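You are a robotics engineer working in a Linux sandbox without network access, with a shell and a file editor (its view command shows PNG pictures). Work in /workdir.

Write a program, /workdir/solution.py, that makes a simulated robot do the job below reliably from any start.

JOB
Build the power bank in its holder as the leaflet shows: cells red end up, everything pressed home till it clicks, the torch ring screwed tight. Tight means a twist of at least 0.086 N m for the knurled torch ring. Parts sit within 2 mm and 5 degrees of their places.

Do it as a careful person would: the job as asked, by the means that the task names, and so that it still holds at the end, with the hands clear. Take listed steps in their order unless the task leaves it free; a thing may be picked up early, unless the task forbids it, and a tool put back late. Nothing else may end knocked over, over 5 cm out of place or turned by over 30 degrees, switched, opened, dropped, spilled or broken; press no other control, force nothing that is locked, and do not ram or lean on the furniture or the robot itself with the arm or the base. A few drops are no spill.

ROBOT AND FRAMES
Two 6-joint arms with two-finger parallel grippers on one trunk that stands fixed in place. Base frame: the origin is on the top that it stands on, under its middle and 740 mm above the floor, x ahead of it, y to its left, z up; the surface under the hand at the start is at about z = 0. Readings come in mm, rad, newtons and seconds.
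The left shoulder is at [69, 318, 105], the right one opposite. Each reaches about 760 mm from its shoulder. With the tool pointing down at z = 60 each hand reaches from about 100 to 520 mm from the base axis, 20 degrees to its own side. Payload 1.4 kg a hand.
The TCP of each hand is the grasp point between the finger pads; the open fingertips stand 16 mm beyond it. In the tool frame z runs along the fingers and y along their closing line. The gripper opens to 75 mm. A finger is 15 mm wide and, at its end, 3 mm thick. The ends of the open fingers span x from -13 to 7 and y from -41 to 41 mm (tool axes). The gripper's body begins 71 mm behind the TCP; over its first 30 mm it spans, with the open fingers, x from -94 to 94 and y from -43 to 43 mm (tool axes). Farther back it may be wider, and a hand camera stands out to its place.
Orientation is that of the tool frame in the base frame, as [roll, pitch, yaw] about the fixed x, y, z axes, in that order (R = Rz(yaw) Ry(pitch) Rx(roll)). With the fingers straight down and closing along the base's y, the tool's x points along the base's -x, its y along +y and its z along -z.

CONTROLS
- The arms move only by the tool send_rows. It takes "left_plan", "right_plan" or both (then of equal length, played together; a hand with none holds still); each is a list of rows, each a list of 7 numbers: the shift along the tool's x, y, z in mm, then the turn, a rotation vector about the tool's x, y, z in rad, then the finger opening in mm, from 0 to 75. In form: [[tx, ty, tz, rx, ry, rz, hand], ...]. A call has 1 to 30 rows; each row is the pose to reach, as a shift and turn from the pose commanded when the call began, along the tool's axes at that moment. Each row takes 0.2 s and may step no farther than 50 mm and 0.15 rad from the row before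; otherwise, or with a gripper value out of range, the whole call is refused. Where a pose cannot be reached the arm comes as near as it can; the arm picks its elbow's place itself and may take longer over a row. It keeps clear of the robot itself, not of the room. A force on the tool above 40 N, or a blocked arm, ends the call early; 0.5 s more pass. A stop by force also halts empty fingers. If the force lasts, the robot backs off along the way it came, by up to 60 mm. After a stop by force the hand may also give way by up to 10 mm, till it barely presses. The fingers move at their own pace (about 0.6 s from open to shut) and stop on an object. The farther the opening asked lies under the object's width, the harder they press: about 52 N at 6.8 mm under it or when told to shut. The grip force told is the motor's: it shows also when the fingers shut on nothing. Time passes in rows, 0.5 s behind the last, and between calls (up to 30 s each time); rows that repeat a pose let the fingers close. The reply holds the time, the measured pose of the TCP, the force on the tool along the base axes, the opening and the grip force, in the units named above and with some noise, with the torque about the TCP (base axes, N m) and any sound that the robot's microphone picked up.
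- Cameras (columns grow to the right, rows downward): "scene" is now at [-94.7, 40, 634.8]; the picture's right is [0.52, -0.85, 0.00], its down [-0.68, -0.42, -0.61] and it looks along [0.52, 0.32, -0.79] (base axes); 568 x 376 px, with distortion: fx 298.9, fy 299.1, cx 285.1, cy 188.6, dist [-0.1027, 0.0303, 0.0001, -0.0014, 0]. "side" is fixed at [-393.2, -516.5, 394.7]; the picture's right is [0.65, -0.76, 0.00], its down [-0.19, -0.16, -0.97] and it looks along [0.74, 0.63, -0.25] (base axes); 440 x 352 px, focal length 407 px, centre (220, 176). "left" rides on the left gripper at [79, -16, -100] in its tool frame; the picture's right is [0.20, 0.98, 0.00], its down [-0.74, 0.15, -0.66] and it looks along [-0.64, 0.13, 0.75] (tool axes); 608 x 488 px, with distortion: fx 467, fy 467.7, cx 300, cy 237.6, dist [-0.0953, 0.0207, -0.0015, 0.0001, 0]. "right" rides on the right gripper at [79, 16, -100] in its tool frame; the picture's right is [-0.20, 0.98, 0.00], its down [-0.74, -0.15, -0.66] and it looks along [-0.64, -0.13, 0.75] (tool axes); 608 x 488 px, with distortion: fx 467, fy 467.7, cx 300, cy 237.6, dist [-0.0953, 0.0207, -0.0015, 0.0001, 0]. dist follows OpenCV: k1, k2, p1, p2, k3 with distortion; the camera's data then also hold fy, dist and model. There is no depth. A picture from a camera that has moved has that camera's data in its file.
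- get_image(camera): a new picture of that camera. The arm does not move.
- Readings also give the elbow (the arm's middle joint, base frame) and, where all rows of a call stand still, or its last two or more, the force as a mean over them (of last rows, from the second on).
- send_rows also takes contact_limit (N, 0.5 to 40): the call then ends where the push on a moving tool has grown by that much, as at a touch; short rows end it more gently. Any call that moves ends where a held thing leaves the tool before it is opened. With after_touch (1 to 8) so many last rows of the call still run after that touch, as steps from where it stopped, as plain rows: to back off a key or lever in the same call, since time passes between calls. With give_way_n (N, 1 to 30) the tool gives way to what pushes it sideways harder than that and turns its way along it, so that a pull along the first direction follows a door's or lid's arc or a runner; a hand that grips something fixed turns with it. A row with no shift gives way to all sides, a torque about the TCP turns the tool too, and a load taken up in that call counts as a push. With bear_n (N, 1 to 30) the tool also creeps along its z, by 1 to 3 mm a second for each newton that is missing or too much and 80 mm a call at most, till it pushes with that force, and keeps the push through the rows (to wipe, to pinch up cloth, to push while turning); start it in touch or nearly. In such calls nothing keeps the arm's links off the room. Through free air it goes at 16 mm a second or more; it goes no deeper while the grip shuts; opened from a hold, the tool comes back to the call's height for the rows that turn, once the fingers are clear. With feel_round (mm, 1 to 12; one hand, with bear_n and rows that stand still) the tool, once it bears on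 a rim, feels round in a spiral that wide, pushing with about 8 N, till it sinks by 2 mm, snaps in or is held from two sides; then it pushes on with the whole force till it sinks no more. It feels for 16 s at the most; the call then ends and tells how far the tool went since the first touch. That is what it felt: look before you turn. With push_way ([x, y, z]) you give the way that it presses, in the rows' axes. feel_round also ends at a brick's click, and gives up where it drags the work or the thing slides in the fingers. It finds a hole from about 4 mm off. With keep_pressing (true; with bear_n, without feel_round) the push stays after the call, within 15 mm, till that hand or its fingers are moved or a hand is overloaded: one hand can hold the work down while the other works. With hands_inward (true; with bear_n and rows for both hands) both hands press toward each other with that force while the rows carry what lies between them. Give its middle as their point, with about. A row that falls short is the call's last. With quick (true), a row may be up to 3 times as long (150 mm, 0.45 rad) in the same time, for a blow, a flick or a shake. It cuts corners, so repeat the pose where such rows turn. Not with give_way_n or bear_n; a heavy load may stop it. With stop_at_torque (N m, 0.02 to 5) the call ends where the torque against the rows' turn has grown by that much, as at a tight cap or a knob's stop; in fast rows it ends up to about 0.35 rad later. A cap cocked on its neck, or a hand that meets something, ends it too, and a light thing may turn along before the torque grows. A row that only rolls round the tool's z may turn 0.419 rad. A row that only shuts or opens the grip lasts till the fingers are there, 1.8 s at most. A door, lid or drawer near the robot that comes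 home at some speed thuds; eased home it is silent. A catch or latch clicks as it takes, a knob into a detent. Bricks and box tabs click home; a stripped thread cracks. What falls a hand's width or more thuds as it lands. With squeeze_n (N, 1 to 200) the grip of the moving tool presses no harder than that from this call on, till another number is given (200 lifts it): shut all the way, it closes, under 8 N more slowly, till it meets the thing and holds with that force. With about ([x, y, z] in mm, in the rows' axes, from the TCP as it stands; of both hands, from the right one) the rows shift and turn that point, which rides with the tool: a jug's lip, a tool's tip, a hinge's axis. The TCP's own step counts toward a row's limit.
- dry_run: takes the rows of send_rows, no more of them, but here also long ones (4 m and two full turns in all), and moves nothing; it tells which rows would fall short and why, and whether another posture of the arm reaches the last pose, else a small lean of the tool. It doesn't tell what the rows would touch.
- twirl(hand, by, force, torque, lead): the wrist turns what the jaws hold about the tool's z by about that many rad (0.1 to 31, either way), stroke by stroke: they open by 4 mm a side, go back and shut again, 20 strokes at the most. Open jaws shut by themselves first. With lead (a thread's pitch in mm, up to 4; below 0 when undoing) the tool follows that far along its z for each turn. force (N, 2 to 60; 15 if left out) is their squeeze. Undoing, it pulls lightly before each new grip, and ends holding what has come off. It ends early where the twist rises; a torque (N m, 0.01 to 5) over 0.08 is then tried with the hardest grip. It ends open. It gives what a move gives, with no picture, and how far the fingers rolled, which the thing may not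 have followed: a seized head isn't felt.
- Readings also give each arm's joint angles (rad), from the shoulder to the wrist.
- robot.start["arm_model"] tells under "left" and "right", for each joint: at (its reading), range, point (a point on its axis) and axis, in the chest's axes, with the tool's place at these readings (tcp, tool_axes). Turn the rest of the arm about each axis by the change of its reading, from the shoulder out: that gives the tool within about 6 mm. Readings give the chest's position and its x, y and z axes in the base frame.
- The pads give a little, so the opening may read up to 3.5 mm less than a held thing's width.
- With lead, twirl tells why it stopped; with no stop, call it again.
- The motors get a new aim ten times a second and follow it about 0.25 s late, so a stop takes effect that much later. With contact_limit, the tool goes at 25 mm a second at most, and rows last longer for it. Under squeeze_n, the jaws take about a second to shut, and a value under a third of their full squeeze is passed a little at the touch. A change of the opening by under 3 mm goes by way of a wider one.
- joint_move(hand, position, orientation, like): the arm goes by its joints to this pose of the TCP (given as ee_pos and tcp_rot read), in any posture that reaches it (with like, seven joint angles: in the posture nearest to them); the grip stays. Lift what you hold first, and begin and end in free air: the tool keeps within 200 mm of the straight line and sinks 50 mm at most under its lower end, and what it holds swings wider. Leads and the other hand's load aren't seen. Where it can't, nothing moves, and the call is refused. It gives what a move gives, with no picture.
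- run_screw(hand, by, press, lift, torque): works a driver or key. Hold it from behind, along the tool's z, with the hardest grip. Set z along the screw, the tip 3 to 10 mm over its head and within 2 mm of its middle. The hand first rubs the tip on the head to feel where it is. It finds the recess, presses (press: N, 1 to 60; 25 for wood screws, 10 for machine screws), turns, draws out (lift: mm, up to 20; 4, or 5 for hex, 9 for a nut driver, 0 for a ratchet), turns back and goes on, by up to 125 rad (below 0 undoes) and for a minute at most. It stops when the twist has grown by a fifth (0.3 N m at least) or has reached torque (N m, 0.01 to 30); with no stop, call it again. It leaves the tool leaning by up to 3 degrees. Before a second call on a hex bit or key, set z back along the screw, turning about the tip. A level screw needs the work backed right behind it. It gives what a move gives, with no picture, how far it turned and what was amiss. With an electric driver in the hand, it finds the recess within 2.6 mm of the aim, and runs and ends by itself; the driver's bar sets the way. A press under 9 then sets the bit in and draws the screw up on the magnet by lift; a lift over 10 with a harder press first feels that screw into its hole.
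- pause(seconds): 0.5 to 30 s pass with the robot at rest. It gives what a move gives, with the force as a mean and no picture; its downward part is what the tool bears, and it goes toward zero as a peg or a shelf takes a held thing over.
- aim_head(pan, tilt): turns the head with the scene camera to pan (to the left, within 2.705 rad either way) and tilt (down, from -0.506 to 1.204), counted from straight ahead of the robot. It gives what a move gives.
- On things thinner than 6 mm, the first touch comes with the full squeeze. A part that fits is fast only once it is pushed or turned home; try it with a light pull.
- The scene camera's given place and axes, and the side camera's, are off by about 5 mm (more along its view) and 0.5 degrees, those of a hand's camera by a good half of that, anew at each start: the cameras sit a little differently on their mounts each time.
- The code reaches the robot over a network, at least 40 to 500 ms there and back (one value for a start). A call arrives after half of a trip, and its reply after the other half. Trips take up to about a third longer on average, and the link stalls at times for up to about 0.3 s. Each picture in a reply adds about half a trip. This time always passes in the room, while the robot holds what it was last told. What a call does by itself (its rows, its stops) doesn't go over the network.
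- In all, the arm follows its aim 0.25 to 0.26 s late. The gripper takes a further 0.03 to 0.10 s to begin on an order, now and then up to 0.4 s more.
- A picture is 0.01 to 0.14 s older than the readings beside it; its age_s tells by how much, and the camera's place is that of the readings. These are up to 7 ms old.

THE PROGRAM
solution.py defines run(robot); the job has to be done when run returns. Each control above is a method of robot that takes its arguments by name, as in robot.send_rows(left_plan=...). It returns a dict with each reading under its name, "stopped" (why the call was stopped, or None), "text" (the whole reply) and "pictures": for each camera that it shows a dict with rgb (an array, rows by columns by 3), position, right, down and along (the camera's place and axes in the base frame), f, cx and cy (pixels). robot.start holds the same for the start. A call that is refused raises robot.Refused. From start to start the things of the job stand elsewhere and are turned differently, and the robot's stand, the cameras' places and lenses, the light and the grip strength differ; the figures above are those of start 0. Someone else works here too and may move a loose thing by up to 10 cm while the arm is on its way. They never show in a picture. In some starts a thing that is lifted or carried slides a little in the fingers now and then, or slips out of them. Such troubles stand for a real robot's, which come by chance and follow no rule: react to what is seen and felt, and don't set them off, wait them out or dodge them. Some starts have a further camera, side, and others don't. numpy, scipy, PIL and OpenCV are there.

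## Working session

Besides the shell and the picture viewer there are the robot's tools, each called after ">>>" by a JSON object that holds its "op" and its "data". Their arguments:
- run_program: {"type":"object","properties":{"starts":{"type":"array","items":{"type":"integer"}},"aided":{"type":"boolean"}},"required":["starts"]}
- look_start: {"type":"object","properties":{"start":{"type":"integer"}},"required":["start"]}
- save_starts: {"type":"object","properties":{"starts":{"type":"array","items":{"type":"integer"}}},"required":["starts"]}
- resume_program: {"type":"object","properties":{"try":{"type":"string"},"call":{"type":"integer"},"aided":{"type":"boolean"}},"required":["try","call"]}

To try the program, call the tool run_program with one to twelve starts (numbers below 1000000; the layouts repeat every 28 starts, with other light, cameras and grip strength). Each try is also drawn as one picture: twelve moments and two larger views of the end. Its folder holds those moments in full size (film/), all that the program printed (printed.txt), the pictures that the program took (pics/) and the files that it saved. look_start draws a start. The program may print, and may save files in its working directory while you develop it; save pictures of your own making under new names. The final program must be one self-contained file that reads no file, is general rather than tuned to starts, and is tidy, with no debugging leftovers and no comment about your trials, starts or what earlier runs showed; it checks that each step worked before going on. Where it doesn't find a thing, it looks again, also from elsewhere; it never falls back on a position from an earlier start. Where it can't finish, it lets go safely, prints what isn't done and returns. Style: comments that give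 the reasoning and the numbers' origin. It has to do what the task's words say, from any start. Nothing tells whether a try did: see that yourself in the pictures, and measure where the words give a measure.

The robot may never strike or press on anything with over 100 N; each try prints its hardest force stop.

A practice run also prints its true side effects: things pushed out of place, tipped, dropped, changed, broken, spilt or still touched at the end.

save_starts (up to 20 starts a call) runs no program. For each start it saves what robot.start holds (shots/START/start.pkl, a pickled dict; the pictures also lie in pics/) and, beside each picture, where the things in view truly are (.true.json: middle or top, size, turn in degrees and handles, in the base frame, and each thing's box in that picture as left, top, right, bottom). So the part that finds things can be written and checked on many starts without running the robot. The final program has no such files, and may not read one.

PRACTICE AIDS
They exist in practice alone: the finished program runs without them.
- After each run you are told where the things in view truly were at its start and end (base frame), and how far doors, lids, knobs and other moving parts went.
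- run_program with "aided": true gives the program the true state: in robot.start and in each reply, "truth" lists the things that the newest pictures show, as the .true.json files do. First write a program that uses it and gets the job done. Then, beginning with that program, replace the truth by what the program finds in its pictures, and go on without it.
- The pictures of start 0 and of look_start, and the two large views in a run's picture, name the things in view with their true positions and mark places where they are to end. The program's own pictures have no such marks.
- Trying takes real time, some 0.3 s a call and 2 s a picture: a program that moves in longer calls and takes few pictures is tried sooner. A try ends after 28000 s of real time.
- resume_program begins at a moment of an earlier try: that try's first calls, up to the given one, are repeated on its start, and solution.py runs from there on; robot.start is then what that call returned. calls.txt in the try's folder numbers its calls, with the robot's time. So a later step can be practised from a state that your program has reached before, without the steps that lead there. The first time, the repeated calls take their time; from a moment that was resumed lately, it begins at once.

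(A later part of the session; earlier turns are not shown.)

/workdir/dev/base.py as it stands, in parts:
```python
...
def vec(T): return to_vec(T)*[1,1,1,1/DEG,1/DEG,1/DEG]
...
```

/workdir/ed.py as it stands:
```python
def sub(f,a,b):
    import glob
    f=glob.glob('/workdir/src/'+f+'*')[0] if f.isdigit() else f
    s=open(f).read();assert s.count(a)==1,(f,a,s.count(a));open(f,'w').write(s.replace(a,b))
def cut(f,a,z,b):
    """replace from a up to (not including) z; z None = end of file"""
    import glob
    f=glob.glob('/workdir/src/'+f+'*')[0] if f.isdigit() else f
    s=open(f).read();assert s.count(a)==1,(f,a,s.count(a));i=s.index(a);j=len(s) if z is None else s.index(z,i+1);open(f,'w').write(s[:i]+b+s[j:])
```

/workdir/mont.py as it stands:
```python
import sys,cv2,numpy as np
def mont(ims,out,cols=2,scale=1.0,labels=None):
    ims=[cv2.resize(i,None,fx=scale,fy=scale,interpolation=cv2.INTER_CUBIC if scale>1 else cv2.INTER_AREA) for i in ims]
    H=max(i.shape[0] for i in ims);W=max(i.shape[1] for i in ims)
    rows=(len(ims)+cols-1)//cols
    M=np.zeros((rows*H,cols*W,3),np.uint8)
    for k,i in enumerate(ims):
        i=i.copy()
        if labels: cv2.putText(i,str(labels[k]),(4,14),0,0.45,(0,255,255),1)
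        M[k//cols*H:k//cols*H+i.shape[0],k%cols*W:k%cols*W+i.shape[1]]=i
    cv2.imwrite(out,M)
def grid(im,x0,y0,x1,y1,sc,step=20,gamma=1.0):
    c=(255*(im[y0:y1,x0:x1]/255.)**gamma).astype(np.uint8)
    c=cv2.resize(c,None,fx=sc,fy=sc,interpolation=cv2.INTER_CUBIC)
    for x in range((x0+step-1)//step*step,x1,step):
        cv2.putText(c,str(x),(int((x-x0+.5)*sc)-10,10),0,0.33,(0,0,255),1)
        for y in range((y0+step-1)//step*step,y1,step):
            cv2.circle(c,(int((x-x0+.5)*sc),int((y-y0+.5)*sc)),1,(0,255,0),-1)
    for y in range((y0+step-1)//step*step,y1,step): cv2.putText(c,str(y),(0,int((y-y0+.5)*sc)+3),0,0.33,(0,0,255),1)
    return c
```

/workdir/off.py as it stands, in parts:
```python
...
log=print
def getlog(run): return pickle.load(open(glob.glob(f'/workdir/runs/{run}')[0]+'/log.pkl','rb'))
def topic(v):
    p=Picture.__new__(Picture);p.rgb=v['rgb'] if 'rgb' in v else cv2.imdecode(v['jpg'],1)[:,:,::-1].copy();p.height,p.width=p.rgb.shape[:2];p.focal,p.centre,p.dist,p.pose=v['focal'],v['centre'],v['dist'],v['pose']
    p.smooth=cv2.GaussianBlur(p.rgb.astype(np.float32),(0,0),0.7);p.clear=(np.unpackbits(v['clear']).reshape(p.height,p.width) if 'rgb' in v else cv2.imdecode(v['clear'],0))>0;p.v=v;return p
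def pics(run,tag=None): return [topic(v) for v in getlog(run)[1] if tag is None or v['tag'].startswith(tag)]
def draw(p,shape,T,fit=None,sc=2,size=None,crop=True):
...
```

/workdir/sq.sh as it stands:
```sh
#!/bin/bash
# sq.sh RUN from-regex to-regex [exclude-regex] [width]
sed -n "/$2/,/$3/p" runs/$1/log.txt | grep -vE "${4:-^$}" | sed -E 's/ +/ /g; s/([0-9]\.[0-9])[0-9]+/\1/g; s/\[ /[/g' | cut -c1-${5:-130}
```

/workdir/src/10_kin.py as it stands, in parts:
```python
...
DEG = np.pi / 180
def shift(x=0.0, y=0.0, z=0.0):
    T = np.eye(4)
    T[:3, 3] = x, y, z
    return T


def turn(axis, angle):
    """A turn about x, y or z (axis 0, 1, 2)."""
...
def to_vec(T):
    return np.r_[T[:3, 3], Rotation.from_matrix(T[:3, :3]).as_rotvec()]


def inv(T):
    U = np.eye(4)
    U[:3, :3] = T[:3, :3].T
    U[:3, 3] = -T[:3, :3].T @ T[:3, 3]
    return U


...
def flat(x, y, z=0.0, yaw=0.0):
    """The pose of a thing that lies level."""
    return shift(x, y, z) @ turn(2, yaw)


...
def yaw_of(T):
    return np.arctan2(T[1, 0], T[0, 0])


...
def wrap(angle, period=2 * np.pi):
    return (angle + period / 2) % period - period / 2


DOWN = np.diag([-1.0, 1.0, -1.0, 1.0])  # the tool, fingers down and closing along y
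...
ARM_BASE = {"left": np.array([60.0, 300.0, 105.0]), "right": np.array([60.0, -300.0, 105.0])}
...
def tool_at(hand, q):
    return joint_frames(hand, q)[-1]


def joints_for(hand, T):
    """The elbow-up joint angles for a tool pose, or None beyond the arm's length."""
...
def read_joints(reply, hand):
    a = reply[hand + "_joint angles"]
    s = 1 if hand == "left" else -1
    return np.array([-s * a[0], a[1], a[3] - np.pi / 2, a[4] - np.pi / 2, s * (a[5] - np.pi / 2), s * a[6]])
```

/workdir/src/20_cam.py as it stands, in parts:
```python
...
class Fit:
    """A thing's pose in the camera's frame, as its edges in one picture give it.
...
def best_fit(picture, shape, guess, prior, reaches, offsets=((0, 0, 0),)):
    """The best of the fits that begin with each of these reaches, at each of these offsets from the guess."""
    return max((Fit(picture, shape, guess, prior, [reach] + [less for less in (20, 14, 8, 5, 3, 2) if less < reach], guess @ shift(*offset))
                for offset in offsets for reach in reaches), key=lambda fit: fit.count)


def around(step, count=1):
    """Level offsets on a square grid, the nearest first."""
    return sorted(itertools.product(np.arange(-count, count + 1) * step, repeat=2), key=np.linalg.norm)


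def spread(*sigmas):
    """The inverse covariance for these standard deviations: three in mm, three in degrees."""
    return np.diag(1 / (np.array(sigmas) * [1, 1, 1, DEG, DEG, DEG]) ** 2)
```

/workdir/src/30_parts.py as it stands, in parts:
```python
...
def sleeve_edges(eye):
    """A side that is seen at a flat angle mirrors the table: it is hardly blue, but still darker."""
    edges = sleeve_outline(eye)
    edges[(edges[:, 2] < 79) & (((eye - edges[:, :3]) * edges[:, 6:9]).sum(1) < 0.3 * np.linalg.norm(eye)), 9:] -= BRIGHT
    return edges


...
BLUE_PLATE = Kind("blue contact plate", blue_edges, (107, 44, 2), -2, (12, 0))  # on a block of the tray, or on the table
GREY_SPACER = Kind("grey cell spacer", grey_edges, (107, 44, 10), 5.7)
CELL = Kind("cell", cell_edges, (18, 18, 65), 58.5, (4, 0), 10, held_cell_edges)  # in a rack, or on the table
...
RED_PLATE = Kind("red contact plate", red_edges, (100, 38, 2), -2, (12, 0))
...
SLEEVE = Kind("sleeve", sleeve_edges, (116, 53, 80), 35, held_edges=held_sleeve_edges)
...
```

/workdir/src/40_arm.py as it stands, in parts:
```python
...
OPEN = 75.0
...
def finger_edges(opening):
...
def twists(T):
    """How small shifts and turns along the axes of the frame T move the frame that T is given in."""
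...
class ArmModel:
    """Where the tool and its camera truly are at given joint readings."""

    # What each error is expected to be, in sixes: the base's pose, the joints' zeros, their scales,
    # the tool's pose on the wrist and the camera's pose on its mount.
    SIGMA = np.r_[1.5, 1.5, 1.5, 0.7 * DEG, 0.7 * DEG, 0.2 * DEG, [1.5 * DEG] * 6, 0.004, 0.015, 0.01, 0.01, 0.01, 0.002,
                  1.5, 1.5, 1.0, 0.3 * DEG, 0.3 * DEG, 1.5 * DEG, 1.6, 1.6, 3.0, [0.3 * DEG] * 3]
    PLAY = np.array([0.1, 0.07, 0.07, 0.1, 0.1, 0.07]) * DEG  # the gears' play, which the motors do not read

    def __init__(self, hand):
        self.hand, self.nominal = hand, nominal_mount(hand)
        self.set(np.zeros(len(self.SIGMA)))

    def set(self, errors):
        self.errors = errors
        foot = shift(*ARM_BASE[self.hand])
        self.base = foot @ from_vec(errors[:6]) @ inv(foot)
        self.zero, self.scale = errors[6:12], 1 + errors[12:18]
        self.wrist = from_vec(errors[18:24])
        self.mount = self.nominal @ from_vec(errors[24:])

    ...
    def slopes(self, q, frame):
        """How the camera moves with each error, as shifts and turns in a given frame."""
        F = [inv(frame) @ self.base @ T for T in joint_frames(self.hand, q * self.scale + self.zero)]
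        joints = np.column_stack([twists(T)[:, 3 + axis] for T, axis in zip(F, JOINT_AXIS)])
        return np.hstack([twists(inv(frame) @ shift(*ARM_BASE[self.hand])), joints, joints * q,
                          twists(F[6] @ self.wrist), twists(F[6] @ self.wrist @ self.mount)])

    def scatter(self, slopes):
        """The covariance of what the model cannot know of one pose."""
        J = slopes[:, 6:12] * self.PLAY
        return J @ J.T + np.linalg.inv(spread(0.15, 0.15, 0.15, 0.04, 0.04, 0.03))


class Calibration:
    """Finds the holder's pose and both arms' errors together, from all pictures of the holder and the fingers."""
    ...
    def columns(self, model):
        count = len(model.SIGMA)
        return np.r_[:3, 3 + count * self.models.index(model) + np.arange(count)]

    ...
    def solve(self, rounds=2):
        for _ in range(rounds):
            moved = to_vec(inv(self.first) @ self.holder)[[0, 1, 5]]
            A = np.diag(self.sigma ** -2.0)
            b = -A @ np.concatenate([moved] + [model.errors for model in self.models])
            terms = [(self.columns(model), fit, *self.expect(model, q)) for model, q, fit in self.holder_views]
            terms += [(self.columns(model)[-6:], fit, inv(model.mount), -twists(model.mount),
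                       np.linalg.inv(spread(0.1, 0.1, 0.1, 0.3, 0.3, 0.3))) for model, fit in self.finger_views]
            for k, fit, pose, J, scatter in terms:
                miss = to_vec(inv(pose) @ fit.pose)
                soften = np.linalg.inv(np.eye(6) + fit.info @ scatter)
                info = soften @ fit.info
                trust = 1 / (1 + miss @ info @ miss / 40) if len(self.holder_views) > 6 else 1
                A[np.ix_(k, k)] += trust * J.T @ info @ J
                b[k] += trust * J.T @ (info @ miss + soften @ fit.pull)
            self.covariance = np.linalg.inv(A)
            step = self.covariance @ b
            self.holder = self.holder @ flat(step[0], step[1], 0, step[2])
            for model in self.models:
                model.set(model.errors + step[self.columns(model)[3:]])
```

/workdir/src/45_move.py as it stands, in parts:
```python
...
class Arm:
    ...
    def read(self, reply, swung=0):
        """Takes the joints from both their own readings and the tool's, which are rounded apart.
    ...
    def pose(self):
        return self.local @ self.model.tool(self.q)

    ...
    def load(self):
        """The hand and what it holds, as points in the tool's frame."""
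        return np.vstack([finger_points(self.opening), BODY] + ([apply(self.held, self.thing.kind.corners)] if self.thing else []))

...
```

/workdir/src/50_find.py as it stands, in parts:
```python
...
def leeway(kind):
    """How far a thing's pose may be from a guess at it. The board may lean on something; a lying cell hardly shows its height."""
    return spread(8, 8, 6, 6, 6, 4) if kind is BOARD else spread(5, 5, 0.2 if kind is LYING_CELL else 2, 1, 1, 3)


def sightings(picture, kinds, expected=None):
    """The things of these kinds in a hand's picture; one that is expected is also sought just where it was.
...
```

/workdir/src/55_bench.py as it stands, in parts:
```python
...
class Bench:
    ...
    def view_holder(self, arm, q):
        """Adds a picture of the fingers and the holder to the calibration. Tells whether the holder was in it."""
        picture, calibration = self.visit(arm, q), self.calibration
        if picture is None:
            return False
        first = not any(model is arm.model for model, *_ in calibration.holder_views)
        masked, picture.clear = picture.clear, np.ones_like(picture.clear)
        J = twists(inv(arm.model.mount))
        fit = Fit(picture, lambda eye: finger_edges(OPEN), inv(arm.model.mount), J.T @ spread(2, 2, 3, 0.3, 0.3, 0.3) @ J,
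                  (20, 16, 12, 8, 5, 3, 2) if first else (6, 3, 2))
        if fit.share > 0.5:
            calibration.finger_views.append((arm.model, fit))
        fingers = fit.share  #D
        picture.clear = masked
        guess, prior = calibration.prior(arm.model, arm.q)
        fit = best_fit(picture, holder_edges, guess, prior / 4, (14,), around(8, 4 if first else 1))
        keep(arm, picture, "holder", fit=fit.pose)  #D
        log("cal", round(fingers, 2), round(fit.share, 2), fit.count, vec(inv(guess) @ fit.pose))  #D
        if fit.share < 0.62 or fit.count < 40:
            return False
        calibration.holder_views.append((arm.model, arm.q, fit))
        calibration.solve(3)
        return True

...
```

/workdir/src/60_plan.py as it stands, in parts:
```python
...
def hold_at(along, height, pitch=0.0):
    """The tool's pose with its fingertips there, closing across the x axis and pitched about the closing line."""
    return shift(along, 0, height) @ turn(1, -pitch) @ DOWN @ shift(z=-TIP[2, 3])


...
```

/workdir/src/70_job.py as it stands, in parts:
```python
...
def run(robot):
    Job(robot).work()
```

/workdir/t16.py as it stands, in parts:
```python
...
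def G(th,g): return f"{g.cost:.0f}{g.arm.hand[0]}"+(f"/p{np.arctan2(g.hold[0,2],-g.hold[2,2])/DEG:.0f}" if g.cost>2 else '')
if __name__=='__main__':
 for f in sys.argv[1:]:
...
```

```bash
cd /workdir && grep -vE "^cal|^holder|^errors" runs/029_start35/log.txt | cut -c1-600 | head -8; ./sq.sh 029_start38 "=== refl" "TROUBLE" "fix" 150 | uniq -c | head -12; grep -A3 -E "^(7|10)\b" dump.txt | cut -c1-400
```

```text
 surveyed [1, 1, 1, 1, 1, 1, 1, 2, 10, 0, 1, 1]
blue(337,575,17;97) oran(386,143,4;90) red (411,581,17;93) boar(366,380,4;89) slee(473,80,-0;94) grey(120,520,4;16) cove(466,355,2;126) rack(298,108,-2;90) rack(179,105,-2;114) cell(382,258,6;-0) cell(296,111,4;0) cell(303,25,5;0) cell(297,70,3;-0) cell(181,105,6;-0) cell(194,5,4;0) cell(139,222,4;-0) cell(298,187,5;0) cell(147,178,5;0) cell(163,140,6;-0) torc(477,190,-1;-0) refl(342,-45,-1;0)
=== sleeve t 130.0 call 85
 inspect False [473.08  79.58  -0.     0.41   0.93  94.18] moved [0. 0. 0.] things 21
 inspect False [453.03 574.86   2.26  -0.34  -0.15  94.5 ] moved [0. 0. 0.] things 21
 inspect False [466.79 355.17   0.01   0.77  -0.28 126.23] moved [0. 0. 0.] things 21
 surveyed [0]
 surveyed [1]
      1 === reflector t 294.4 call 178
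      1  # 179 dry_run {'left hand would fall short': "row 20, 21, 22, 23, 24, 25, 26 (row 20: the arm would meet the robot's body; short by 4.0 mm and 0.0 ra
      1  # 180 dry_run {'left hand would fall short': "row 20, 21, 22, 23, 24, 25, 26 (row 20: the arm would meet the robot's body; short by 4.0 mm and 0.0 ra
      1  # 181 dry_run {'left hand would fall short': "row 13, 14, 15, 16, 17, 18, 19, 20 (row 13: the arm would meet the robot's body; short by 16.0 mm and 0
      1  # 182 dry_run {'left hand would fall short': "row 13, 14, 15, 16, 17, 18, 19, 20 (row 13: the arm would meet the robot's body; short by 7.0 mm and 0.
      1  # 183 dry_run {'left hand would fall short': "row 19, 20, 21, 22, 23, 24, 25, 26 (row 19: the arm would meet the robot's body; short by 7.0 mm and 0.
      1  # 184 dry_run {'left hand would fall short': "row 21, 22, 23, 24, 25, 26 (row 21: the arm would meet the robot's body; short by 26.0 mm and 0.0 rad; 
      1  # 185 dry_run {'left hand would fall short': "row 21, 22, 23, 24, 25, 26 (row 21: the arm would meet the robot's body; short by 23.0 mm and 0.0 rad; 
      1  # 186 dry_run {'left hand would fall short': "row 20, 21, 22, 23, 24, 25, 26 (row 20: the arm would meet the robot's body; short by 7.0 mm and 0.0 ra
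      1  # 187 dry_run {'left hand would fall short': "row 20, 21, 22, 23, 24, 25, 26 (row 20: the arm would meet the robot's body; short by 6.0 mm and 0.0 ra
      1  # 188 dry_run {'left hand would fall short': "row 15, 16, 17, 18, 19, 20, 21, 22 (row 15: the arm would meet the robot's body; short by 15.0 mm and 0
      1  # 189 dry_run {'left hand would fall short': "row 17, 18, 19, 20, 21, 22, 23, 24 (row 17: the arm would meet the robot's body; short by 12.0 mm and 0
```

View /workdir/runs/029_start35/film.png

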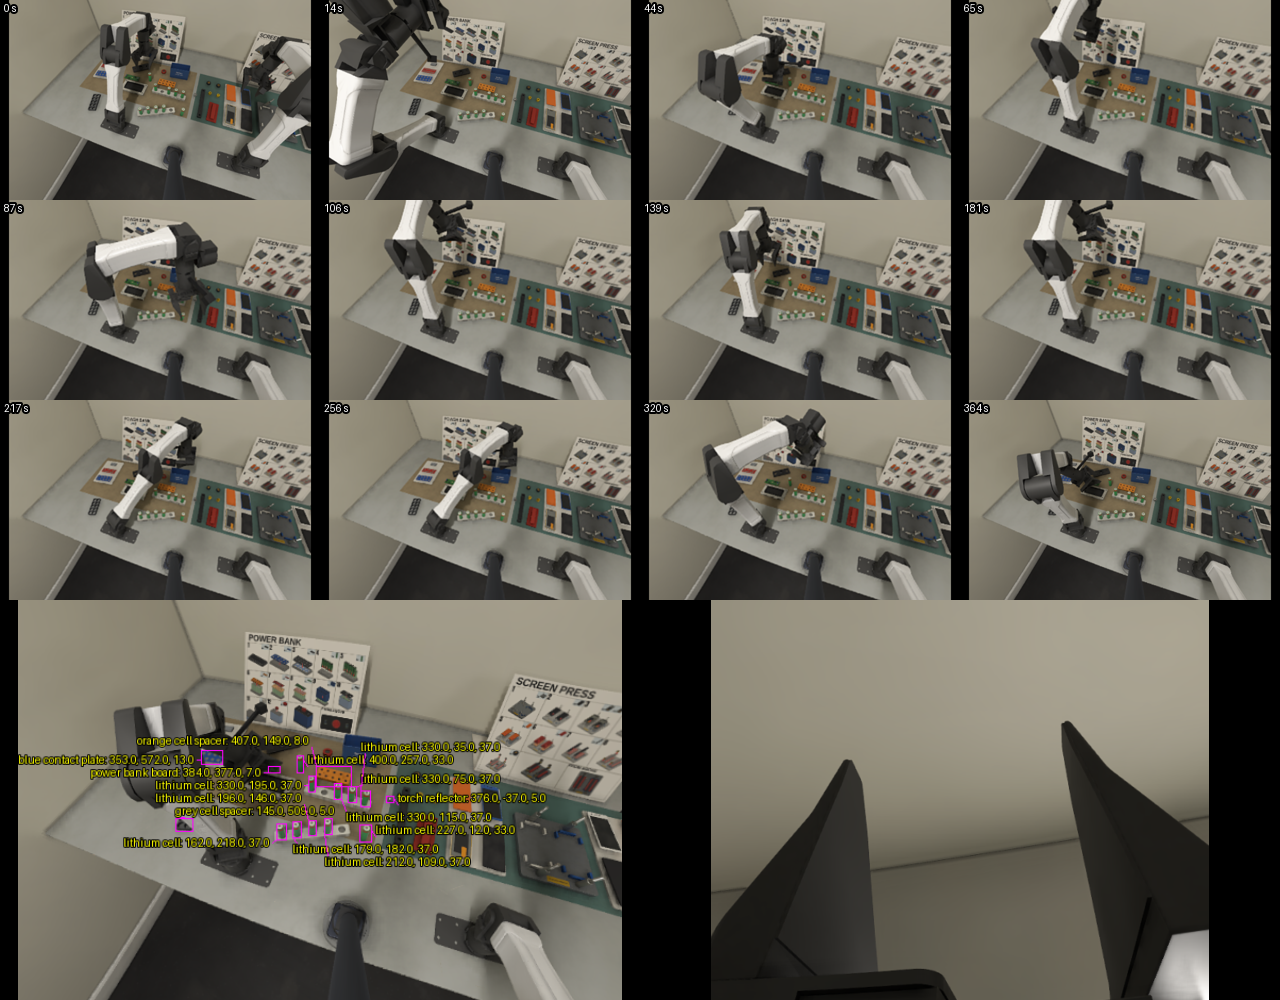

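```bash
cd /workdir && grep -E "inspect" runs/029_start35/log.txt | cut -c1-80; grep -E "^errors|holder" runs/029_start35/log.txt | cut -c1-260; python3 - <<'E'
from off import *
ims=[]
P=pics('029_start35','sleeve')
for p in P[:1]+P[3:5]:
    f=best_fit(p,sleeve_edges,p.v['fit'],leeway(SLEEVE),(4,8,20),around(4));print(f.share,f.count,len(sleeve_edges(inv(f.pose)[:3,3])),vec(inv(p.v['fit'])@f.pose))
    print([(vec(s.pose),s.merit) for s in sightings(p,[SLEEVE])])
    ims.append(draw(p,sleeve_edges,f.pose,f,size=420,crop=False))
mont(ims,'v/a.png',3,1)
E
```

```text
 inspect False [473.08  79.58  -0.     0.41   0.93  94.18] moved [0. 0. 0.] thin
 inspect False [453.03 574.86   2.26  -0.34  -0.15  94.5 ] moved [0. 0. 0.] thin
 inspect False [466.79 355.17   0.01   0.77  -0.28 126.23] moved [0. 0. 0.] thin
 inspect False [481.1   81.87   1.7    0.98  -0.97  94.74] moved [0. 0. 0.] thin
 inspect False [477.5   77.94   0.83   0.5    0.07  94.64] moved [0. 0. 0.] thin
 inspect True [478.57  72.4   15.35  -1.21  -0.02  94.58] moved [ 1.83 -3.43 13.
 inspect False [478.57  72.4   15.35  -1.21  -0.02  94.58] moved [0. 0. 0.] thin
 inspect False [480.84  75.32   1.06   0.5   -0.42  97.74] moved [0. 0. 0.] thin
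 inspect False [480.47  75.79   0.22   0.42  -0.22  97.76] moved [0. 0. 0.] thin
 inspect False [480.08  74.91   0.71   0.54  -0.33  97.68] moved [0. 0. 0.] thin
 inspect False [480.9   75.97   0.52   0.41  -0.32  97.77] moved [0. 0. 0.] thin
 inspect False [480.79  76.07   0.37   0.55  -0.22  97.83] moved [0. 0. 0.] thin
 inspect False [479.96  74.86   0.74   0.54  -0.31  97.66] moved [0. 0. 0.] thin
holder? [316.9  329.67   0.     0.     0.    89.77] 0.55 0.74
holder? [ 449.36 -680.28    0.      0.      0.      1.61] 0.43 0.44
holder? [ 453.11 -341.17    0.      0.      0.      1.07] 0.32 0.52
holder? [428.69 573.02   0.     0.     0.    82.25] 0.29 0.28
errors left [ 1.7  0.2  0.8  0.6  0.1 -0.  -0.   0.1  1.1  4.  -1.   0.7  0.2 -0.8  0.3 -0.2 -0.2 -0.2 -0.2 -0.5  0.1 -0.5 -0.5 -0.4 -1.2  1.3  0.5 -0.3  0.7  0.6] [287.91 326.4    0.     0.     0.    89.8 ]
0.8 36 104 [ 0.45 -3.9  18.04 -0.05  1.37  0.12]
[]
0.7608695652173914 35 104 [ 1.37 -0.68 21.87 -0.24  2.99 -0.5 ]
[]
0.9795918367346939 48 104 [-3.48 -1.78 15.55 -1.17  1.45 -0.18]
[]
```

View /workdir/v/a.png

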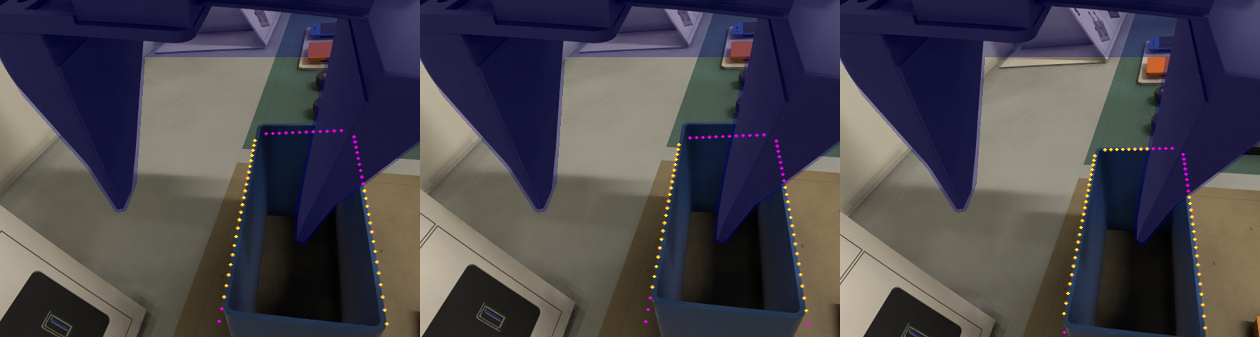

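```bash
cd /workdir && grep -hE "^errors" runs/02[3-9]*/log.txt | python3 -c "
import sys,re,numpy as np
for l in sys.stdin:
    a,b=re.findall(r'\[(.*?)\]',l);a=np.array(a.split(),float);print(l.split()[1][0],a[:3],a[6:12],a[18:24],np.array(b.split(),float)[:2].round())
" | tail -22
cat > t30.py <<'E'
from off import *
import sys
def data(run):
    L,V=getlog(run);tr=next(l[3]['truth'] for l in L if 'truth' in l[3]);D=[];F=[]
    ls=open(f'runs/{run}/log.txt').read().split('\n');h=np.array(next(l for l in ls if l.startswith('holder?')).split('[')[1].split(']')[0].split(),float)
    H=flat(h[0],h[1],0,h[5]*DEG);n1=int(next(l for l in ls if l.startswith('===')).split()[-1])
    for v in V:
        if v['n']>n1: break
        p=topic(v)
        if v['tag']=='holder':
            f=Fit(p,holder_edges,v['fit'],spread(9,9,9,3,3,3),(3,2))
            if f.share>.62 and f.count>40: D.append((v['hand'],v['q'],f,None))
            p.clear=np.ones_like(p.clear);J=twists(inv(v['mount']))
            f=Fit(p,lambda eye:finger_edges(OPEN),inv(v['mount']),J.T@spread(2,2,3,.3,.3,.3)@J,(20,16,12,8,5,3,2))
            if f.share>.5: F.append((v['hand'],f))
        elif v['tag']=='survey':
            for s in sightings(p,[BLUE_PLATE,RED_PLATE,GREY_SPACER,CELL]):
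                t=min((t for t in tr if {'cell':'lithium'}.get(s.kind.name,s.kind.name) in t['name']),key=lambda t:np.linalg.norm(t['centre'][:2]-s.pose[:2,3]))
                if s.merit<.8 or s.kind is CELL and (t['centre'][2]>35 or sorted(np.linalg.norm(u['centre'][:2]-s.pose[:2,3]) for u in tr if 'lith' in u['name'])[1]<65) or np.linalg.norm(t['centre'][:2]-s.pose[:2,3])>40: continue
                y=yaw_of(s.pose);y+=0 if s.kind is CELL else wrap(t['yaw']*DEG-y,np.pi)
                f=Fit(p,s.kind.edges,inv(p.pose)@s.pose,spread(9,9,9,3,3,3),(3,2))
                D.append((v['hand'],v['q'],f,flat(*t['centre'][:2],{BLUE_PLATE:12,RED_PLATE:12}.get(s.kind,0),y)))
    return H,D,F
if __name__=='__main__':
    A={}
    for r in sys.argv[1:]:
        try: A[r]=data(r);print(r,len(A[r][1]))
        except Exception as e: print(r,repr(e))
    pickle.dump(A,open('v/cal.pkl','wb'))
E
python3 t30.py $(ls runs | grep -E "^02[345689]_") | tr '\n' ' '
```

```text
l [ 0.2 -0.1 -0.2] [-0.6  0.4 -0.1 -0.2  0.9 -1. ] [-0.1  0.5 -0.2 -0.2 -0.4  0.7] [318. 330.]
r [-0.2 -0.1 -0.6] [ 0.3 -0.  -0.3 -1.2  0.5 -0.5] [-0.5  0.3 -0.  -0.2 -0.5  0.3] [ 321. -115.]
l [ 0.3 -0.4  0.3] [ 1.1  0.6  0.1  1.7  1.  -0.5] [ 0.4  0.4 -0.1 -0.2 -0.4  0.2] [ 319. -112.]
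l [-0.9  0.  -0.6] [ 0.3 -0.1 -0.6 -2.7  0.8  0.8] [-0.2 -0.4 -0.   0.  -0.3 -0.6] [334. 331.]
l [ 0.2 -0.1 -0.3] [-0.6  0.4 -0.1 -0.2  0.9 -1. ] [-0.1  0.5 -0.2 -0.2 -0.3  0.7] [318. 330.]
r [-0.2 -0.1 -0.6] [ 0.3  0.  -0.3 -1.2  0.6 -0.5] [-0.5  0.2 -0.  -0.3 -0.4  0.4] [ 322. -114.]
l [ 0.3 -0.3  0.2] [ 1.1  0.4  0.3  1.7  1.1 -0.5] [ 0.3  0.4 -0.  -0.1 -0.5  0.2] [ 319. -111.]
l [-0.9  0.1 -0.6] [ 0.3  0.1 -0.6 -2.8  0.7  0.9] [-0.2 -0.4 -0.2  0.  -0.3 -0.6] [335. 331.]
l [ 0.3 -0.1 -0.5] [-0.7  0.1  0.1 -0.3  1.  -1. ] [-0.2  0.5 -0.5 -0.2 -0.5  0.6] [317. 330.]
l [-0.9  0.  -0.7] [ 0.3 -0.3 -0.6 -2.8  0.9  0.8] [-0.2 -0.5 -0.1  0.2 -0.2 -0.5] [334. 332.]
l [-0.4  0.1 -0.7] [ 0.4  0.3 -0.5 -1.4 -0.2  0.8] [-0.1 -0.4 -0.1 -0.3 -0.3 -0.5] [326. 330.]
l [ 0.3 -0.1 -0.5] [-0.6  0.2 -0.  -0.2  0.9 -1. ] [-0.1  0.5 -0.2 -0.1 -0.5  0.7] [317. 330.]
l [-0.9  0.  -0.8] [ 0.3 -0.4 -0.6 -2.8  0.9  0.8] [-0.2 -0.4 -0.1  0.3 -0.2 -0.5] [334. 332.]
l [ 0.2 -0.1 -0.5] [-0.4 -0.  -0.1 -0.3  0.5  2.1] [-0.2 -1.1 -0.  -0.1 -0.4 -1.3] [319. 326.]
r [-0.1 -0.1 -0.3] [ 0.   0.  -0.4 -1.   0.2 -0.1] [-0.2 -0.1 -0.  -0.2 -0.5  0.2] [323. -68.]
l [0.5 0.3 0.4] [ 0.8  0.1  0.1  1.7  0.8 -0.8] [-0.   0.4 -0.3  0.  -0.4  0.5] [316. -62.]
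l [-0.9  0.  -0.6] [ 0.3 -0.3 -0.7 -2.8  0.8  0.8] [-0.3 -0.4  0.1  0.3 -0.2 -0.5] [334. 332.]
l [0.6 0.2 0.2] [-0.4  0.2  0.6  2.1 -0.6  0.3] [ 0.2 -0.2 -0.2 -0.3 -0.5 -0.1] [301. 426.]
r [-0.1 -0.1 -0.2] [ 0.   0.2 -0.3 -1.   0.1 -0. ] [-0.1 -0.1 -0.2 -0.4 -0.5  0.1] [323. -68.]
l [0.5 0.  0.4] [ 0.8  0.1  0.2  1.6  0.7 -0.8] [-0.2  0.3 -0.3  0.  -0.5  0.6] [316. -62.]
l [1.7 0.2 0.8] [-0.   0.1  1.1  4.  -1.   0.7] [-0.2 -0.5  0.1 -0.5 -0.5 -0.4] [288. 326.]
l [-0.1  0.1 -0.2] [ 0.4  0.  -0.  -0.4  0.6 -1. ] [-0.2  0.5 -0.  -0.2 -0.2  0.6] [316. 336.]
023_start0 26 023_start27 35 023_start3 32 024_start0 StopIteration() 024_start27 StopIteration() 024_start3 StopIteration() 025_start0 31 025_start3 55 025_start4 32 026_start0 19 026_start3 33 026_start8 32 028_start29 32 028_start3 33 028_start33 29 029_start29 34 029_start35 23 029_start38 23 
```

```bash
cd /workdir && cat > t31.py <<'E'
from off import *
import sys
A=pickle.load(open('v/cal.pkl','rb'))
def root(M): w,U=np.linalg.eigh((M+M.T)/2);return (U*np.sqrt(np.maximum(w,0))).T
def solve(run,hand,sig,keepk=None,verbose=False):
    H0,D,F=A[run];D=[d for d in D if d[0]==hand];F=[f for f in F if f[0]==hand];m=ArmModel(hand)
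    H=flat(315,round(H0[1,3]/10)*10,0,round(yaw_of(H0)/(np.pi/2))*np.pi/2)
    W=[root(np.linalg.inv(np.eye(6)+f.info@(m.scatter(m.slopes(q,H if T is None else T))+(T is not None)*np.linalg.inv(spread(.6,.6,1,.5,.5,.6))))@f.info) for _,q,f,T in D]
    WF=[root(np.linalg.inv(np.eye(6)+f.info@np.linalg.inv(spread(.1,.1,.1,.3,.3,.3)))@f.info) for _,f in F]
    def tool(q):
        T=m.tool(q)
        if keepk is not None:
            z=m.zero*keepk;T[:3,3]=(m.base@tool_at(hand,q*m.scale+z)@m.wrist)[:3,3]
        return T
    def res(x):
        m.set(x*sig);r=[w@to_vec(inv(inv(tool(q)@m.mount)@(H if T is None else T))@f.pose) for w,(_,q,f,T) in zip(W,D)]
        r=[a/np.sqrt(1+a@a/60) for a in r]
        return np.concatenate([x]+r+[w@to_vec(m.mount@f.pose) for w,(_,f) in zip(WF,F)])
    def res0(x):
        m.set(x*sig);return np.concatenate([x]+[w@to_vec(inv(inv(tool(q)@m.mount)@(H if T is None else T))@f.pose) for w,(_,q,f,T) in zip(W,D)])
    x=least_squares(res0,np.zeros(30),max_nfev=3).x;s=least_squares(res,x,max_nfev=5)
    return (s.fun[:30]**2).sum(),(s.fun[30:]**2).sum(),s.x*sig
if __name__=='__main__':
  S=ArmModel.SIGMA.copy();S[9]=4*DEG
  def v(i,s): a=S.copy();a[i]=s;return a
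  for run,hand in(('029_start35','left'),('028_start3','left'),('028_start33','left'),('028_start29','right'),('028_start29','left')):
    for name,sig,k in(('plain',S,None),('base',v(slice(0,3),25),None),('j23',v(slice(6,9),5*DEG),None),('rot456',S,np.array([1,1,1,0,0,0])),('rot4',S,np.array([1,1,1,0,1,1])),('rotall',S,np.zeros(6))):
        a,b,x=solve(run,hand,sig,k);print(run[4:],hand[0],name,round(a),round(b),x[:3].round(1),(x[3:12]/DEG).round(1))
E
python3 t31.py
```

```text
start35 l plain 267 330 [22.3 -1.1 -3.4] [ 0.  -0.4  0.   0.5  1.7 -0.3  7.1 -0.8  0.6]
start35 l base 15 96 [ 33.6  -1.8 -10.9] [-0.1 -0.3  0.   0.8 -0.1 -0.4  8.7 -0.8  0.6]
start35 l j23 270 324 [22.5 -0.8 -4. ] [-0.  -0.3  0.   0.5  1.6 -0.6  7.3 -0.9  0.7]
start35 l rot456 159 555 [15.3 -1.3  3.9] [-0.2 -1.1 -0.  -0.  -0.2  4.3  5.2 -0.6  0.9]
start35 l rot4 154 560 [14.8 -0.4  4. ] [-0.2 -1.2  0.   0.1 -0.   4.2  5.1 -0.7  1.1]
start35 l rotall 65 832 [ 1.2 -1.8 -2.6] [-0.6  0.8 -0.3 -0.   0.8  0.8  5.7 -0.6  1.1]
start3 l plain 166 132 [-18.2   2.8  -0.8] [-0.1  0.3 -0.  -0.5 -0.9 -0.1 -4.3  1.3  1.2]
start3 l base 10 105 [-21.9   3.1  -3.3] [-0.1  0.1 -0.  -0.6 -0.1 -1.5 -3.7  1.4  1.3]
start3 l j23 165 132 [-18.2   2.8  -0.8] [-0.1  0.3 -0.  -0.5 -1.  -0.1 -4.3  1.3  1.2]
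start3 l rot456 190 271 [-17.2   2.6  -7.9] [ 0.2  0.4  0.   0.2  0.7 -4.2 -2.   0.8  0.6]
start3 l rot4 200 187 [-17.5   2.1  -8.7] [ 0.   0.5 -0.  -0.4  0.5 -4.3 -1.9  1.2  1.1]
start3 l rotall 124 720 [-5.5  1.2  4.6] [ 0.3  0.7  0.5 -1.  -0.6 -0.6 -4.3  0.9  1. ]
start33 l plain 155 103 [17.4  0.1 -4.1] [ 0.2 -0.9  0.   0.2  0.6  0.4  4.1 -0.5  0.5]
start33 l base 15 79 [19.5  0.4 -7.6] [ 0.2 -0.8  0.   0.2  0.2 -0.1  4.8 -0.6  0.4]
start33 l j23 155 103 [17.4  0.1 -4. ] [ 0.2 -0.9  0.   0.2  0.6  0.4  4.1 -0.5  0.5]
start33 l rot456 152 161 [16.3  0.1  3. ] [ 0.1 -1.1 -0.  -0.1 -0.9  4.2  2.2 -0.4  0.5]
start33 l rot4 147 162 [16.   0.3  3. ] [ 0.2 -1.1  0.   0.1 -0.9  4.1  2.2 -0.5  0.7]
start33 l rotall 95 632 [ 3.2 -3.5 -3.6] [-0.5 -0.5 -0.1  0.8  0.5  0.5  3.3 -0.1  0.4]
start29 r plain 20 35 [-5.6 -0.2 -1.9] [-0.3 -0.4 -0.  -0.1 -0.4  0.1 -1.5  0.3 -0.1]
start29 r base 5 27 [-7.9 -1.1 -4.1] [-0.3 -0.4 -0.  -0.1  0.2 -1.1 -0.9  0.3  0. ]
start29 r j23 19 35 [-5.5 -0.2 -1.9] [-0.3 -0.3 -0.  -0.1 -0.4  0.1 -1.5  0.3 -0.1]
start29 r rot456 23 41 [-5.6 -0.1 -3.2] [-0.3 -0.3  0.   0.   0.3 -1.3 -0.8  0.2 -0.2]
start29 r rot4 23 39 [-5.5 -0.1 -3.3] [-0.4 -0.3 -0.  -0.1  0.3 -1.3 -0.8  0.3 -0.1]
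start29 r rotall 16 85 [-1.8  1.9 -1. ] [-0.1 -0.4 -0.1 -0.2 -0.2 -0.2 -1.1  0.1 -0.2]
start29 l plain 39 43 [ 8.6 -0.9 -0.1] [-0.  -0.3 -0.  -0.5  0.8 -0.2  2.6  1.2 -1.4]
start29 l base 5 34 [11.1 -1.7 -2.1] [ 0.1 -0.3 -0.  -0.4  0.1 -0.1  2.9  1.2 -1.2]
start29 l j23 38 43 [ 8.6 -0.8 -0.1] [-0.1 -0.3 -0.  -0.5  0.9 -0.2  2.6  1.2 -1.3]
start29 l rot456 46 90 [8.  2.7 1.1] [-0.5 -1.1 -0.  -0.2  0.5  1.7  1.7  0.8 -1.2]
start29 l rot4 36 57 [7.  2.  1.9] [-0.4 -0.7 -0.  -0.7  0.4  1.7  1.6  1.2 -1.4]
start29 l rotall 37 130 [ 3.3  4.5 -1.8] [ 0.5 -0.4 -0.2 -1.6  0.3  0.3  2.   1.1 -0.6]
```

```bash
cd /workdir && cat > t32.py <<'E'
from t31 import *
S=ArmModel.SIGMA.copy();S[9]=4*DEG;S[:3]=25;G={}
for run in('023_start0','023_start27','025_start3','025_start4','026_start8','028_start29','028_start33','029_start35','029_start38'):
  for hand in sorted({d[0] for d in A[run][1]}):
    a,b,x=solve(run,hand,S);m=ArmModel(hand);m.set(x);G[run,hand]=x
    L=getlog(run)[0];q0=read_joints(L[0][3],hand);qn=joints_for(hand,shift(*ARM_BASE[hand][:2])@shift(300,0,60)@DOWN)
    print(run[4:],hand[0],round(a),round(b),x[:3].round(1),(x[3:5]/DEG).round(1),(x[6:12]/DEG).round(1),(100*x[13:17]).round(1),'q1',round(q0[0]/DEG),*[(m.tool(q)-tool_at(hand,q))[:3,3].round(1) for q in(q0,qn)])
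pickle.dump(G,open('v/gold.pkl','wb'))
E
python3 t32.py
```

```text
start0 l 13 123 [ 1.3 -3.4 -4.7] [-0.  -1.1] [-0.3  0.4 -0.2  0.5  1.6 -1.6] [ 1.1 -0.1 -0.3 -1.2] q1 62 [-2.9 -0.6 -3.4] [ 0.6  1.6 -0. ]
start27 l 6 42 [11.2 -1.9 -0.8] [-0.2 -0.9] [-0.   1.4  0.2  2.8  1.1 -0.4] [ 0.4  0.2  0.1 -1. ] q1 -1 [-1.   2.  -1.1] [-2.1  1.7 -0.7]
start27 r 10 65 [-7.6 -0.7 -2.8] [ 0.1 -0.8] [-0.4  0.3 -0.3 -1.5  1.1 -0.6] [ 0.8 -0.1 -0.1 -1. ] q1 1 [ 0.3  0.2 -0.3] [1.1 0.5 0.1]
start3 l 10 159 [-22.1   3.1  -2.3] [-0.1  0.1] [-0.6 -0.1 -1.5 -3.7  1.4  1.3] [ 0.1 -0.3 -0.1 -1.2] q1 -1 [-0.9  1.5 -0.3] [1.6 1.9 0.2]
start4 l 10 89 [-10.2   2.5  -1.6] [-0.1 -1.3] [ 0.   1.1 -0.5 -2.  -0.1  1.4] [ 0.3 -0.2 -0.3 -1.1] q1 -1 [-0.2  0.5 -0.1] [0.7 0.5 0.3]
start8 l 27 461 [ 0.  -2.2 -4. ] [ 0.2 -0.9] [-0.4 -0.2  0.7 -0.1  1.1  4.1] [ 1.  -0.6 -0.  -1.6] q1 -1 [-1.  -7.7 -0.3] [-0.2 -7.2  0.2]
start29 l 5 34 [11.1 -1.7 -2.1] [ 0.1 -0.3] [-0.4  0.1 -0.1  2.9  1.2 -1.2] [-0.  -0.5 -0.2 -0.8] q1 -1 [-0.9  1.1  1.8] [-0.2  1.4  2.2]
start29 r 5 27 [-7.9 -1.1 -4.1] [-0.3 -0.4] [-0.1  0.2 -1.1 -0.9  0.3  0. ] [-0.2 -0.3 -1.  -0.3] q1 1 [-0.5 -0.5  0.8] [ 0.8 -0.8  1. ]
start33 l 15 79 [19.5  0.4 -7.6] [ 0.2 -0.8] [ 0.2  0.2 -0.1  4.8 -0.6  0.4] [-0.2 -0.4 -1.  -0.7] q1 62 [  9.1 -17.9  -2.6] [-0.2 -0.7  1.4]
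start35 l 15 96 [ 33.6  -1.8 -10.9] [-0.1 -0.3] [ 0.8 -0.1 -0.4  8.7 -0.8  0.6] [-0.7 -0.2 -0.4 -1.1] q1 -1 [-1.1 -0.2  2.1] [ 0.  -1.2  2.2]
start38 l 6 1082 [ 10.8 -11.1  -2.1] [ 0.2 -0. ] [-0.7 -0.1  0.2  1.   1.  -1.2] [-0.   0.1 -0.  -0.2] q1 -1 [  6.1 -11.1  -0.7] [  6.1 -10.5  -0.9]
```

```bash
cd /workdir && cat > t33.py <<'E'
from t31 import *
G=pickle.load(open('v/gold.pkl','rb'))
for run in('023_start0','023_start27','025_start3','025_start4','026_start8','028_start29','028_start33','029_start35','029_start38'):
    H0,D,F=A[run];M={h:ArmModel(h) for h in ARM_BASE};c=Calibration(list(M.values()),H0)
    c.finger_views=[(M[h],f) for h,f in F]
    for h,q,f,T in D:
        if T is None: c.holder_views.append((M[h],q,f));c.solve(3)
    for h in sorted({d[0] for d in D}):
        e=np.array([(M[h].tool(q)@M[h].mount@f.pose-T)[:3,3] for hh,q,f,T in D if hh==h and T is not None]);g=ArmModel(h);g.set(G[run,h])
        qs=[joints_for(h,shift(*ARM_BASE[h][:2])@turn(2,s*DEG)@shift(r)@hold_at(0,z,p*DEG)) for s,r,z,p in((0,255,20,0),(-30,480,110,30),(60,400,5,0),(-70,300,5,0),(0,120,5,-20))]
        print(run[4:],h[0],vec(c.holder)[:2].round(1),(M[h].zero/DEG).round(1),'things',np.median(e,0).round(1),'dz',np.array([(M[h].tool(q)-g.tool(q))[2,3] for q in qs]).round(1))
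E
python3 t33.py; python3 - <<'E'
from ed import *
cut('40',"    # What each error is expected to be","    PLAY =",'''    # What each error is expected to be, in sixes: the base's pose, the joints' zeros, their scales,
    # the tool's pose on the wrist and the camera's pose on its mount. The 2 to 6 degrees by which the task says
    # the hand is off lie mostly in the wrist's pitch.
    SIGMA = np.r_[30, 30, 30, np.array([0.7, 0.9, 0.2, 1, 1, 1, 4.5, 1.5, 2]) * DEG, 0.004, 0.008, 0.005, 0.007, 0.012, 0.002,
                  1.5, 1.5, 1.0, 0.3 * DEG, 0.3 * DEG, 1.5 * DEG, 1.6, 1.6, 3.0, [0.3 * DEG] * 3]
''')
sub('40','''    def scatter(self''','''    def miss_ahead(self):
        """How far the tool is from where it is read when it works straight ahead, and how that changes with each error."""
        T = shift(*ARM_BASE[self.hand]) @ shift(320, 0, -25)
        q = joints_for(self.hand, T @ DOWN)
        return (self.tool(q) - T)[:3, 3], self.slopes(q, T)[:3] * (np.arange(len(self.SIGMA)) < 24)

    def scatter(self''')
sub('40','''            terms = [(self.columns(model), fit''','''            for model in self.models:  # however large the errors are, they leave the tool within some 2 mm there
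                k, (miss, J) = self.columns(model)[3:], model.miss_ahead()
                A[np.ix_(k, k)] += J.T @ J / 2 ** 2
                b[k] -= J.T @ miss / 2 ** 2
            terms = [(self.columns(model), fit''')
sub('55','around(8, 4 if first else 1)','around(9, 6 if first else 1)')
E
echo; python3 t33.py
```

```text
start0 l [318.  329.9] [-0.9  0.6 -0.1 -0.3  1.3 -1.5] things [4.7 0.5 2.7] dz [-0.7  1.1  3.4 -0.  -0.4]
start27 l [ 319.2 -111.6] [ 1.6  0.8  0.2  2.6  1.6 -0.8] things [ 1.1 13.1 -1. ] dz [-0.7 -1.9  4.9 -0.3 -0.2]
start27 r [ 319.2 -111.6] [ 1.  -0.1 -0.4 -1.8  0.8 -0.8] things [7.7 5.8 0.7] dz [-0.   2.3  0.3  3.5  0. ]
start3 l [333.9 331.9] [ 0.5 -0.4 -0.9 -4.2  1.4  1.3] things [20.2  2.9  1.9] dz [ 0.1  0.2  0.3 -0.1  0.1]
start4 l [325.9 329.8] [ 0.5  0.5 -0.7 -2.2 -0.4  1.2] things [10.7  0.5  2.6] dz [-0.2  2.   3.3  2.6 -0.4]
start8 l [318.9 325.6] [-0.5 -0.1 -0.1 -0.5  0.7  3.2] things [ 3.  -7.   3.2] dz [-0.9  3.5  1.9  2.2 -0.3]
start29 l [316.1 -62. ] [ 1.1  0.2  0.1  2.6  1.2 -1.3] things [-3.1  9.7  1.6] dz [ 0.8  0.6  2.4 -0.3  1. ]
start29 r [316.1 -62. ] [ 1.5  0.  -0.5 -1.5  0.4  0. ] things [-4.4  9.9  1.8] dz [ 0.2  2.  -0.1  2.   0.3]
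start33 l [301.3 426.2] [-0.7  0.2  0.9  3.2 -0.9  0.4] things [-11.6  -3.2   4.9] dz [-0.6  1.3  0.7  1.3  0.4]
start35 l [287.9 326.4] [-0.   0.2  1.7  5.9 -1.4  1.1] things [-17.6  -0.1   5.4] dz [-0.1 -1.8  3.2 -1.3  1.3]
start38 l [ 439.5 -661.3] [-1.1  0.8 -0.1 -0.9 -0.1  1.6] things [  1.9 -22.1  -2. ] dz [-3.5 -4.  -4.  -4.9 -4. ]

start0 l [315.8 328.6] [-0.2  0.4 -0.4  0.1  1.3 -1.9] things [ 1.3 -0.8  1.6] dz [-0.3  1.   3.4  0.5 -0.4]
start27 l [ 315.9 -119. ] [-0.3  0.4 -0.   3.4  1.2 -0.7] things [ 0.3  0.6 -0.8] dz [ 0.6  0.2  5.9 -0.1 -0.3]
start27 r [ 315.9 -119. ] [-0.7  0.1 -0.7 -1.6  0.8 -0.9] things [ 1.1 -2.7  0.6] dz [-0.1  2.   0.7  3.2 -0.1]
start3 l [314.8 328.4] [-0.3 -0.1 -0.9 -4.4  1.3  1.7] things [ 2.  -0.7  1.8] dz [ 0.2  0.3  1.  -0.3  0.2]
start4 l [315.3 329.8] [-0.1  0.5 -0.9 -1.9 -0.4  1.4] things [ 0.4 -0.9  2. ] dz [-0.1  1.7  3.4  2.4 -0.5]
start8 l [315.9 329.2] [ 0.1 -0.1 -0.7  0.3  0.8  3.8] things [ 1.2 -2.1  2.4] dz [-0.5  3.3  1.7  2.6 -0.5]
start29 l [315.  -70.1] [-0.7  0.4  0.   2.8  1.3 -1.4] things [1.  0.2 1.1] dz [-0.4 -0.1 -1.6 -0.4  0.2]
start29 r [315.  -70.1] [ 0.1  0.1 -0.4 -1.6  0.3 -0.1] things [0.1 1.1 1.9] dz [-0.2  0.9 -0.3  1.   0.1]
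start33 l [314.9 430.6] [ 0.3  0.1  0.2  4.1 -0.8  0.4] things [2.4 1.7 3.1] dz [-0.5  0.8  0.5  1.  -0. ]
start35 l [316.8 331.1] [ 0.1 -0.1  1.2  6.9 -1.4  1.1] things [9.4 2.8 3.9] dz [-0.2 -3.5  1.8 -1.9  1.1]
start38 l [ 439.5 -661.4] [ 1.  -0.   0.1  1.5  1.7  1.9] things [-13.4  -7.2  -3.5] dz [ 0.7 -2.4  2.4 -0.9  1.8]
```

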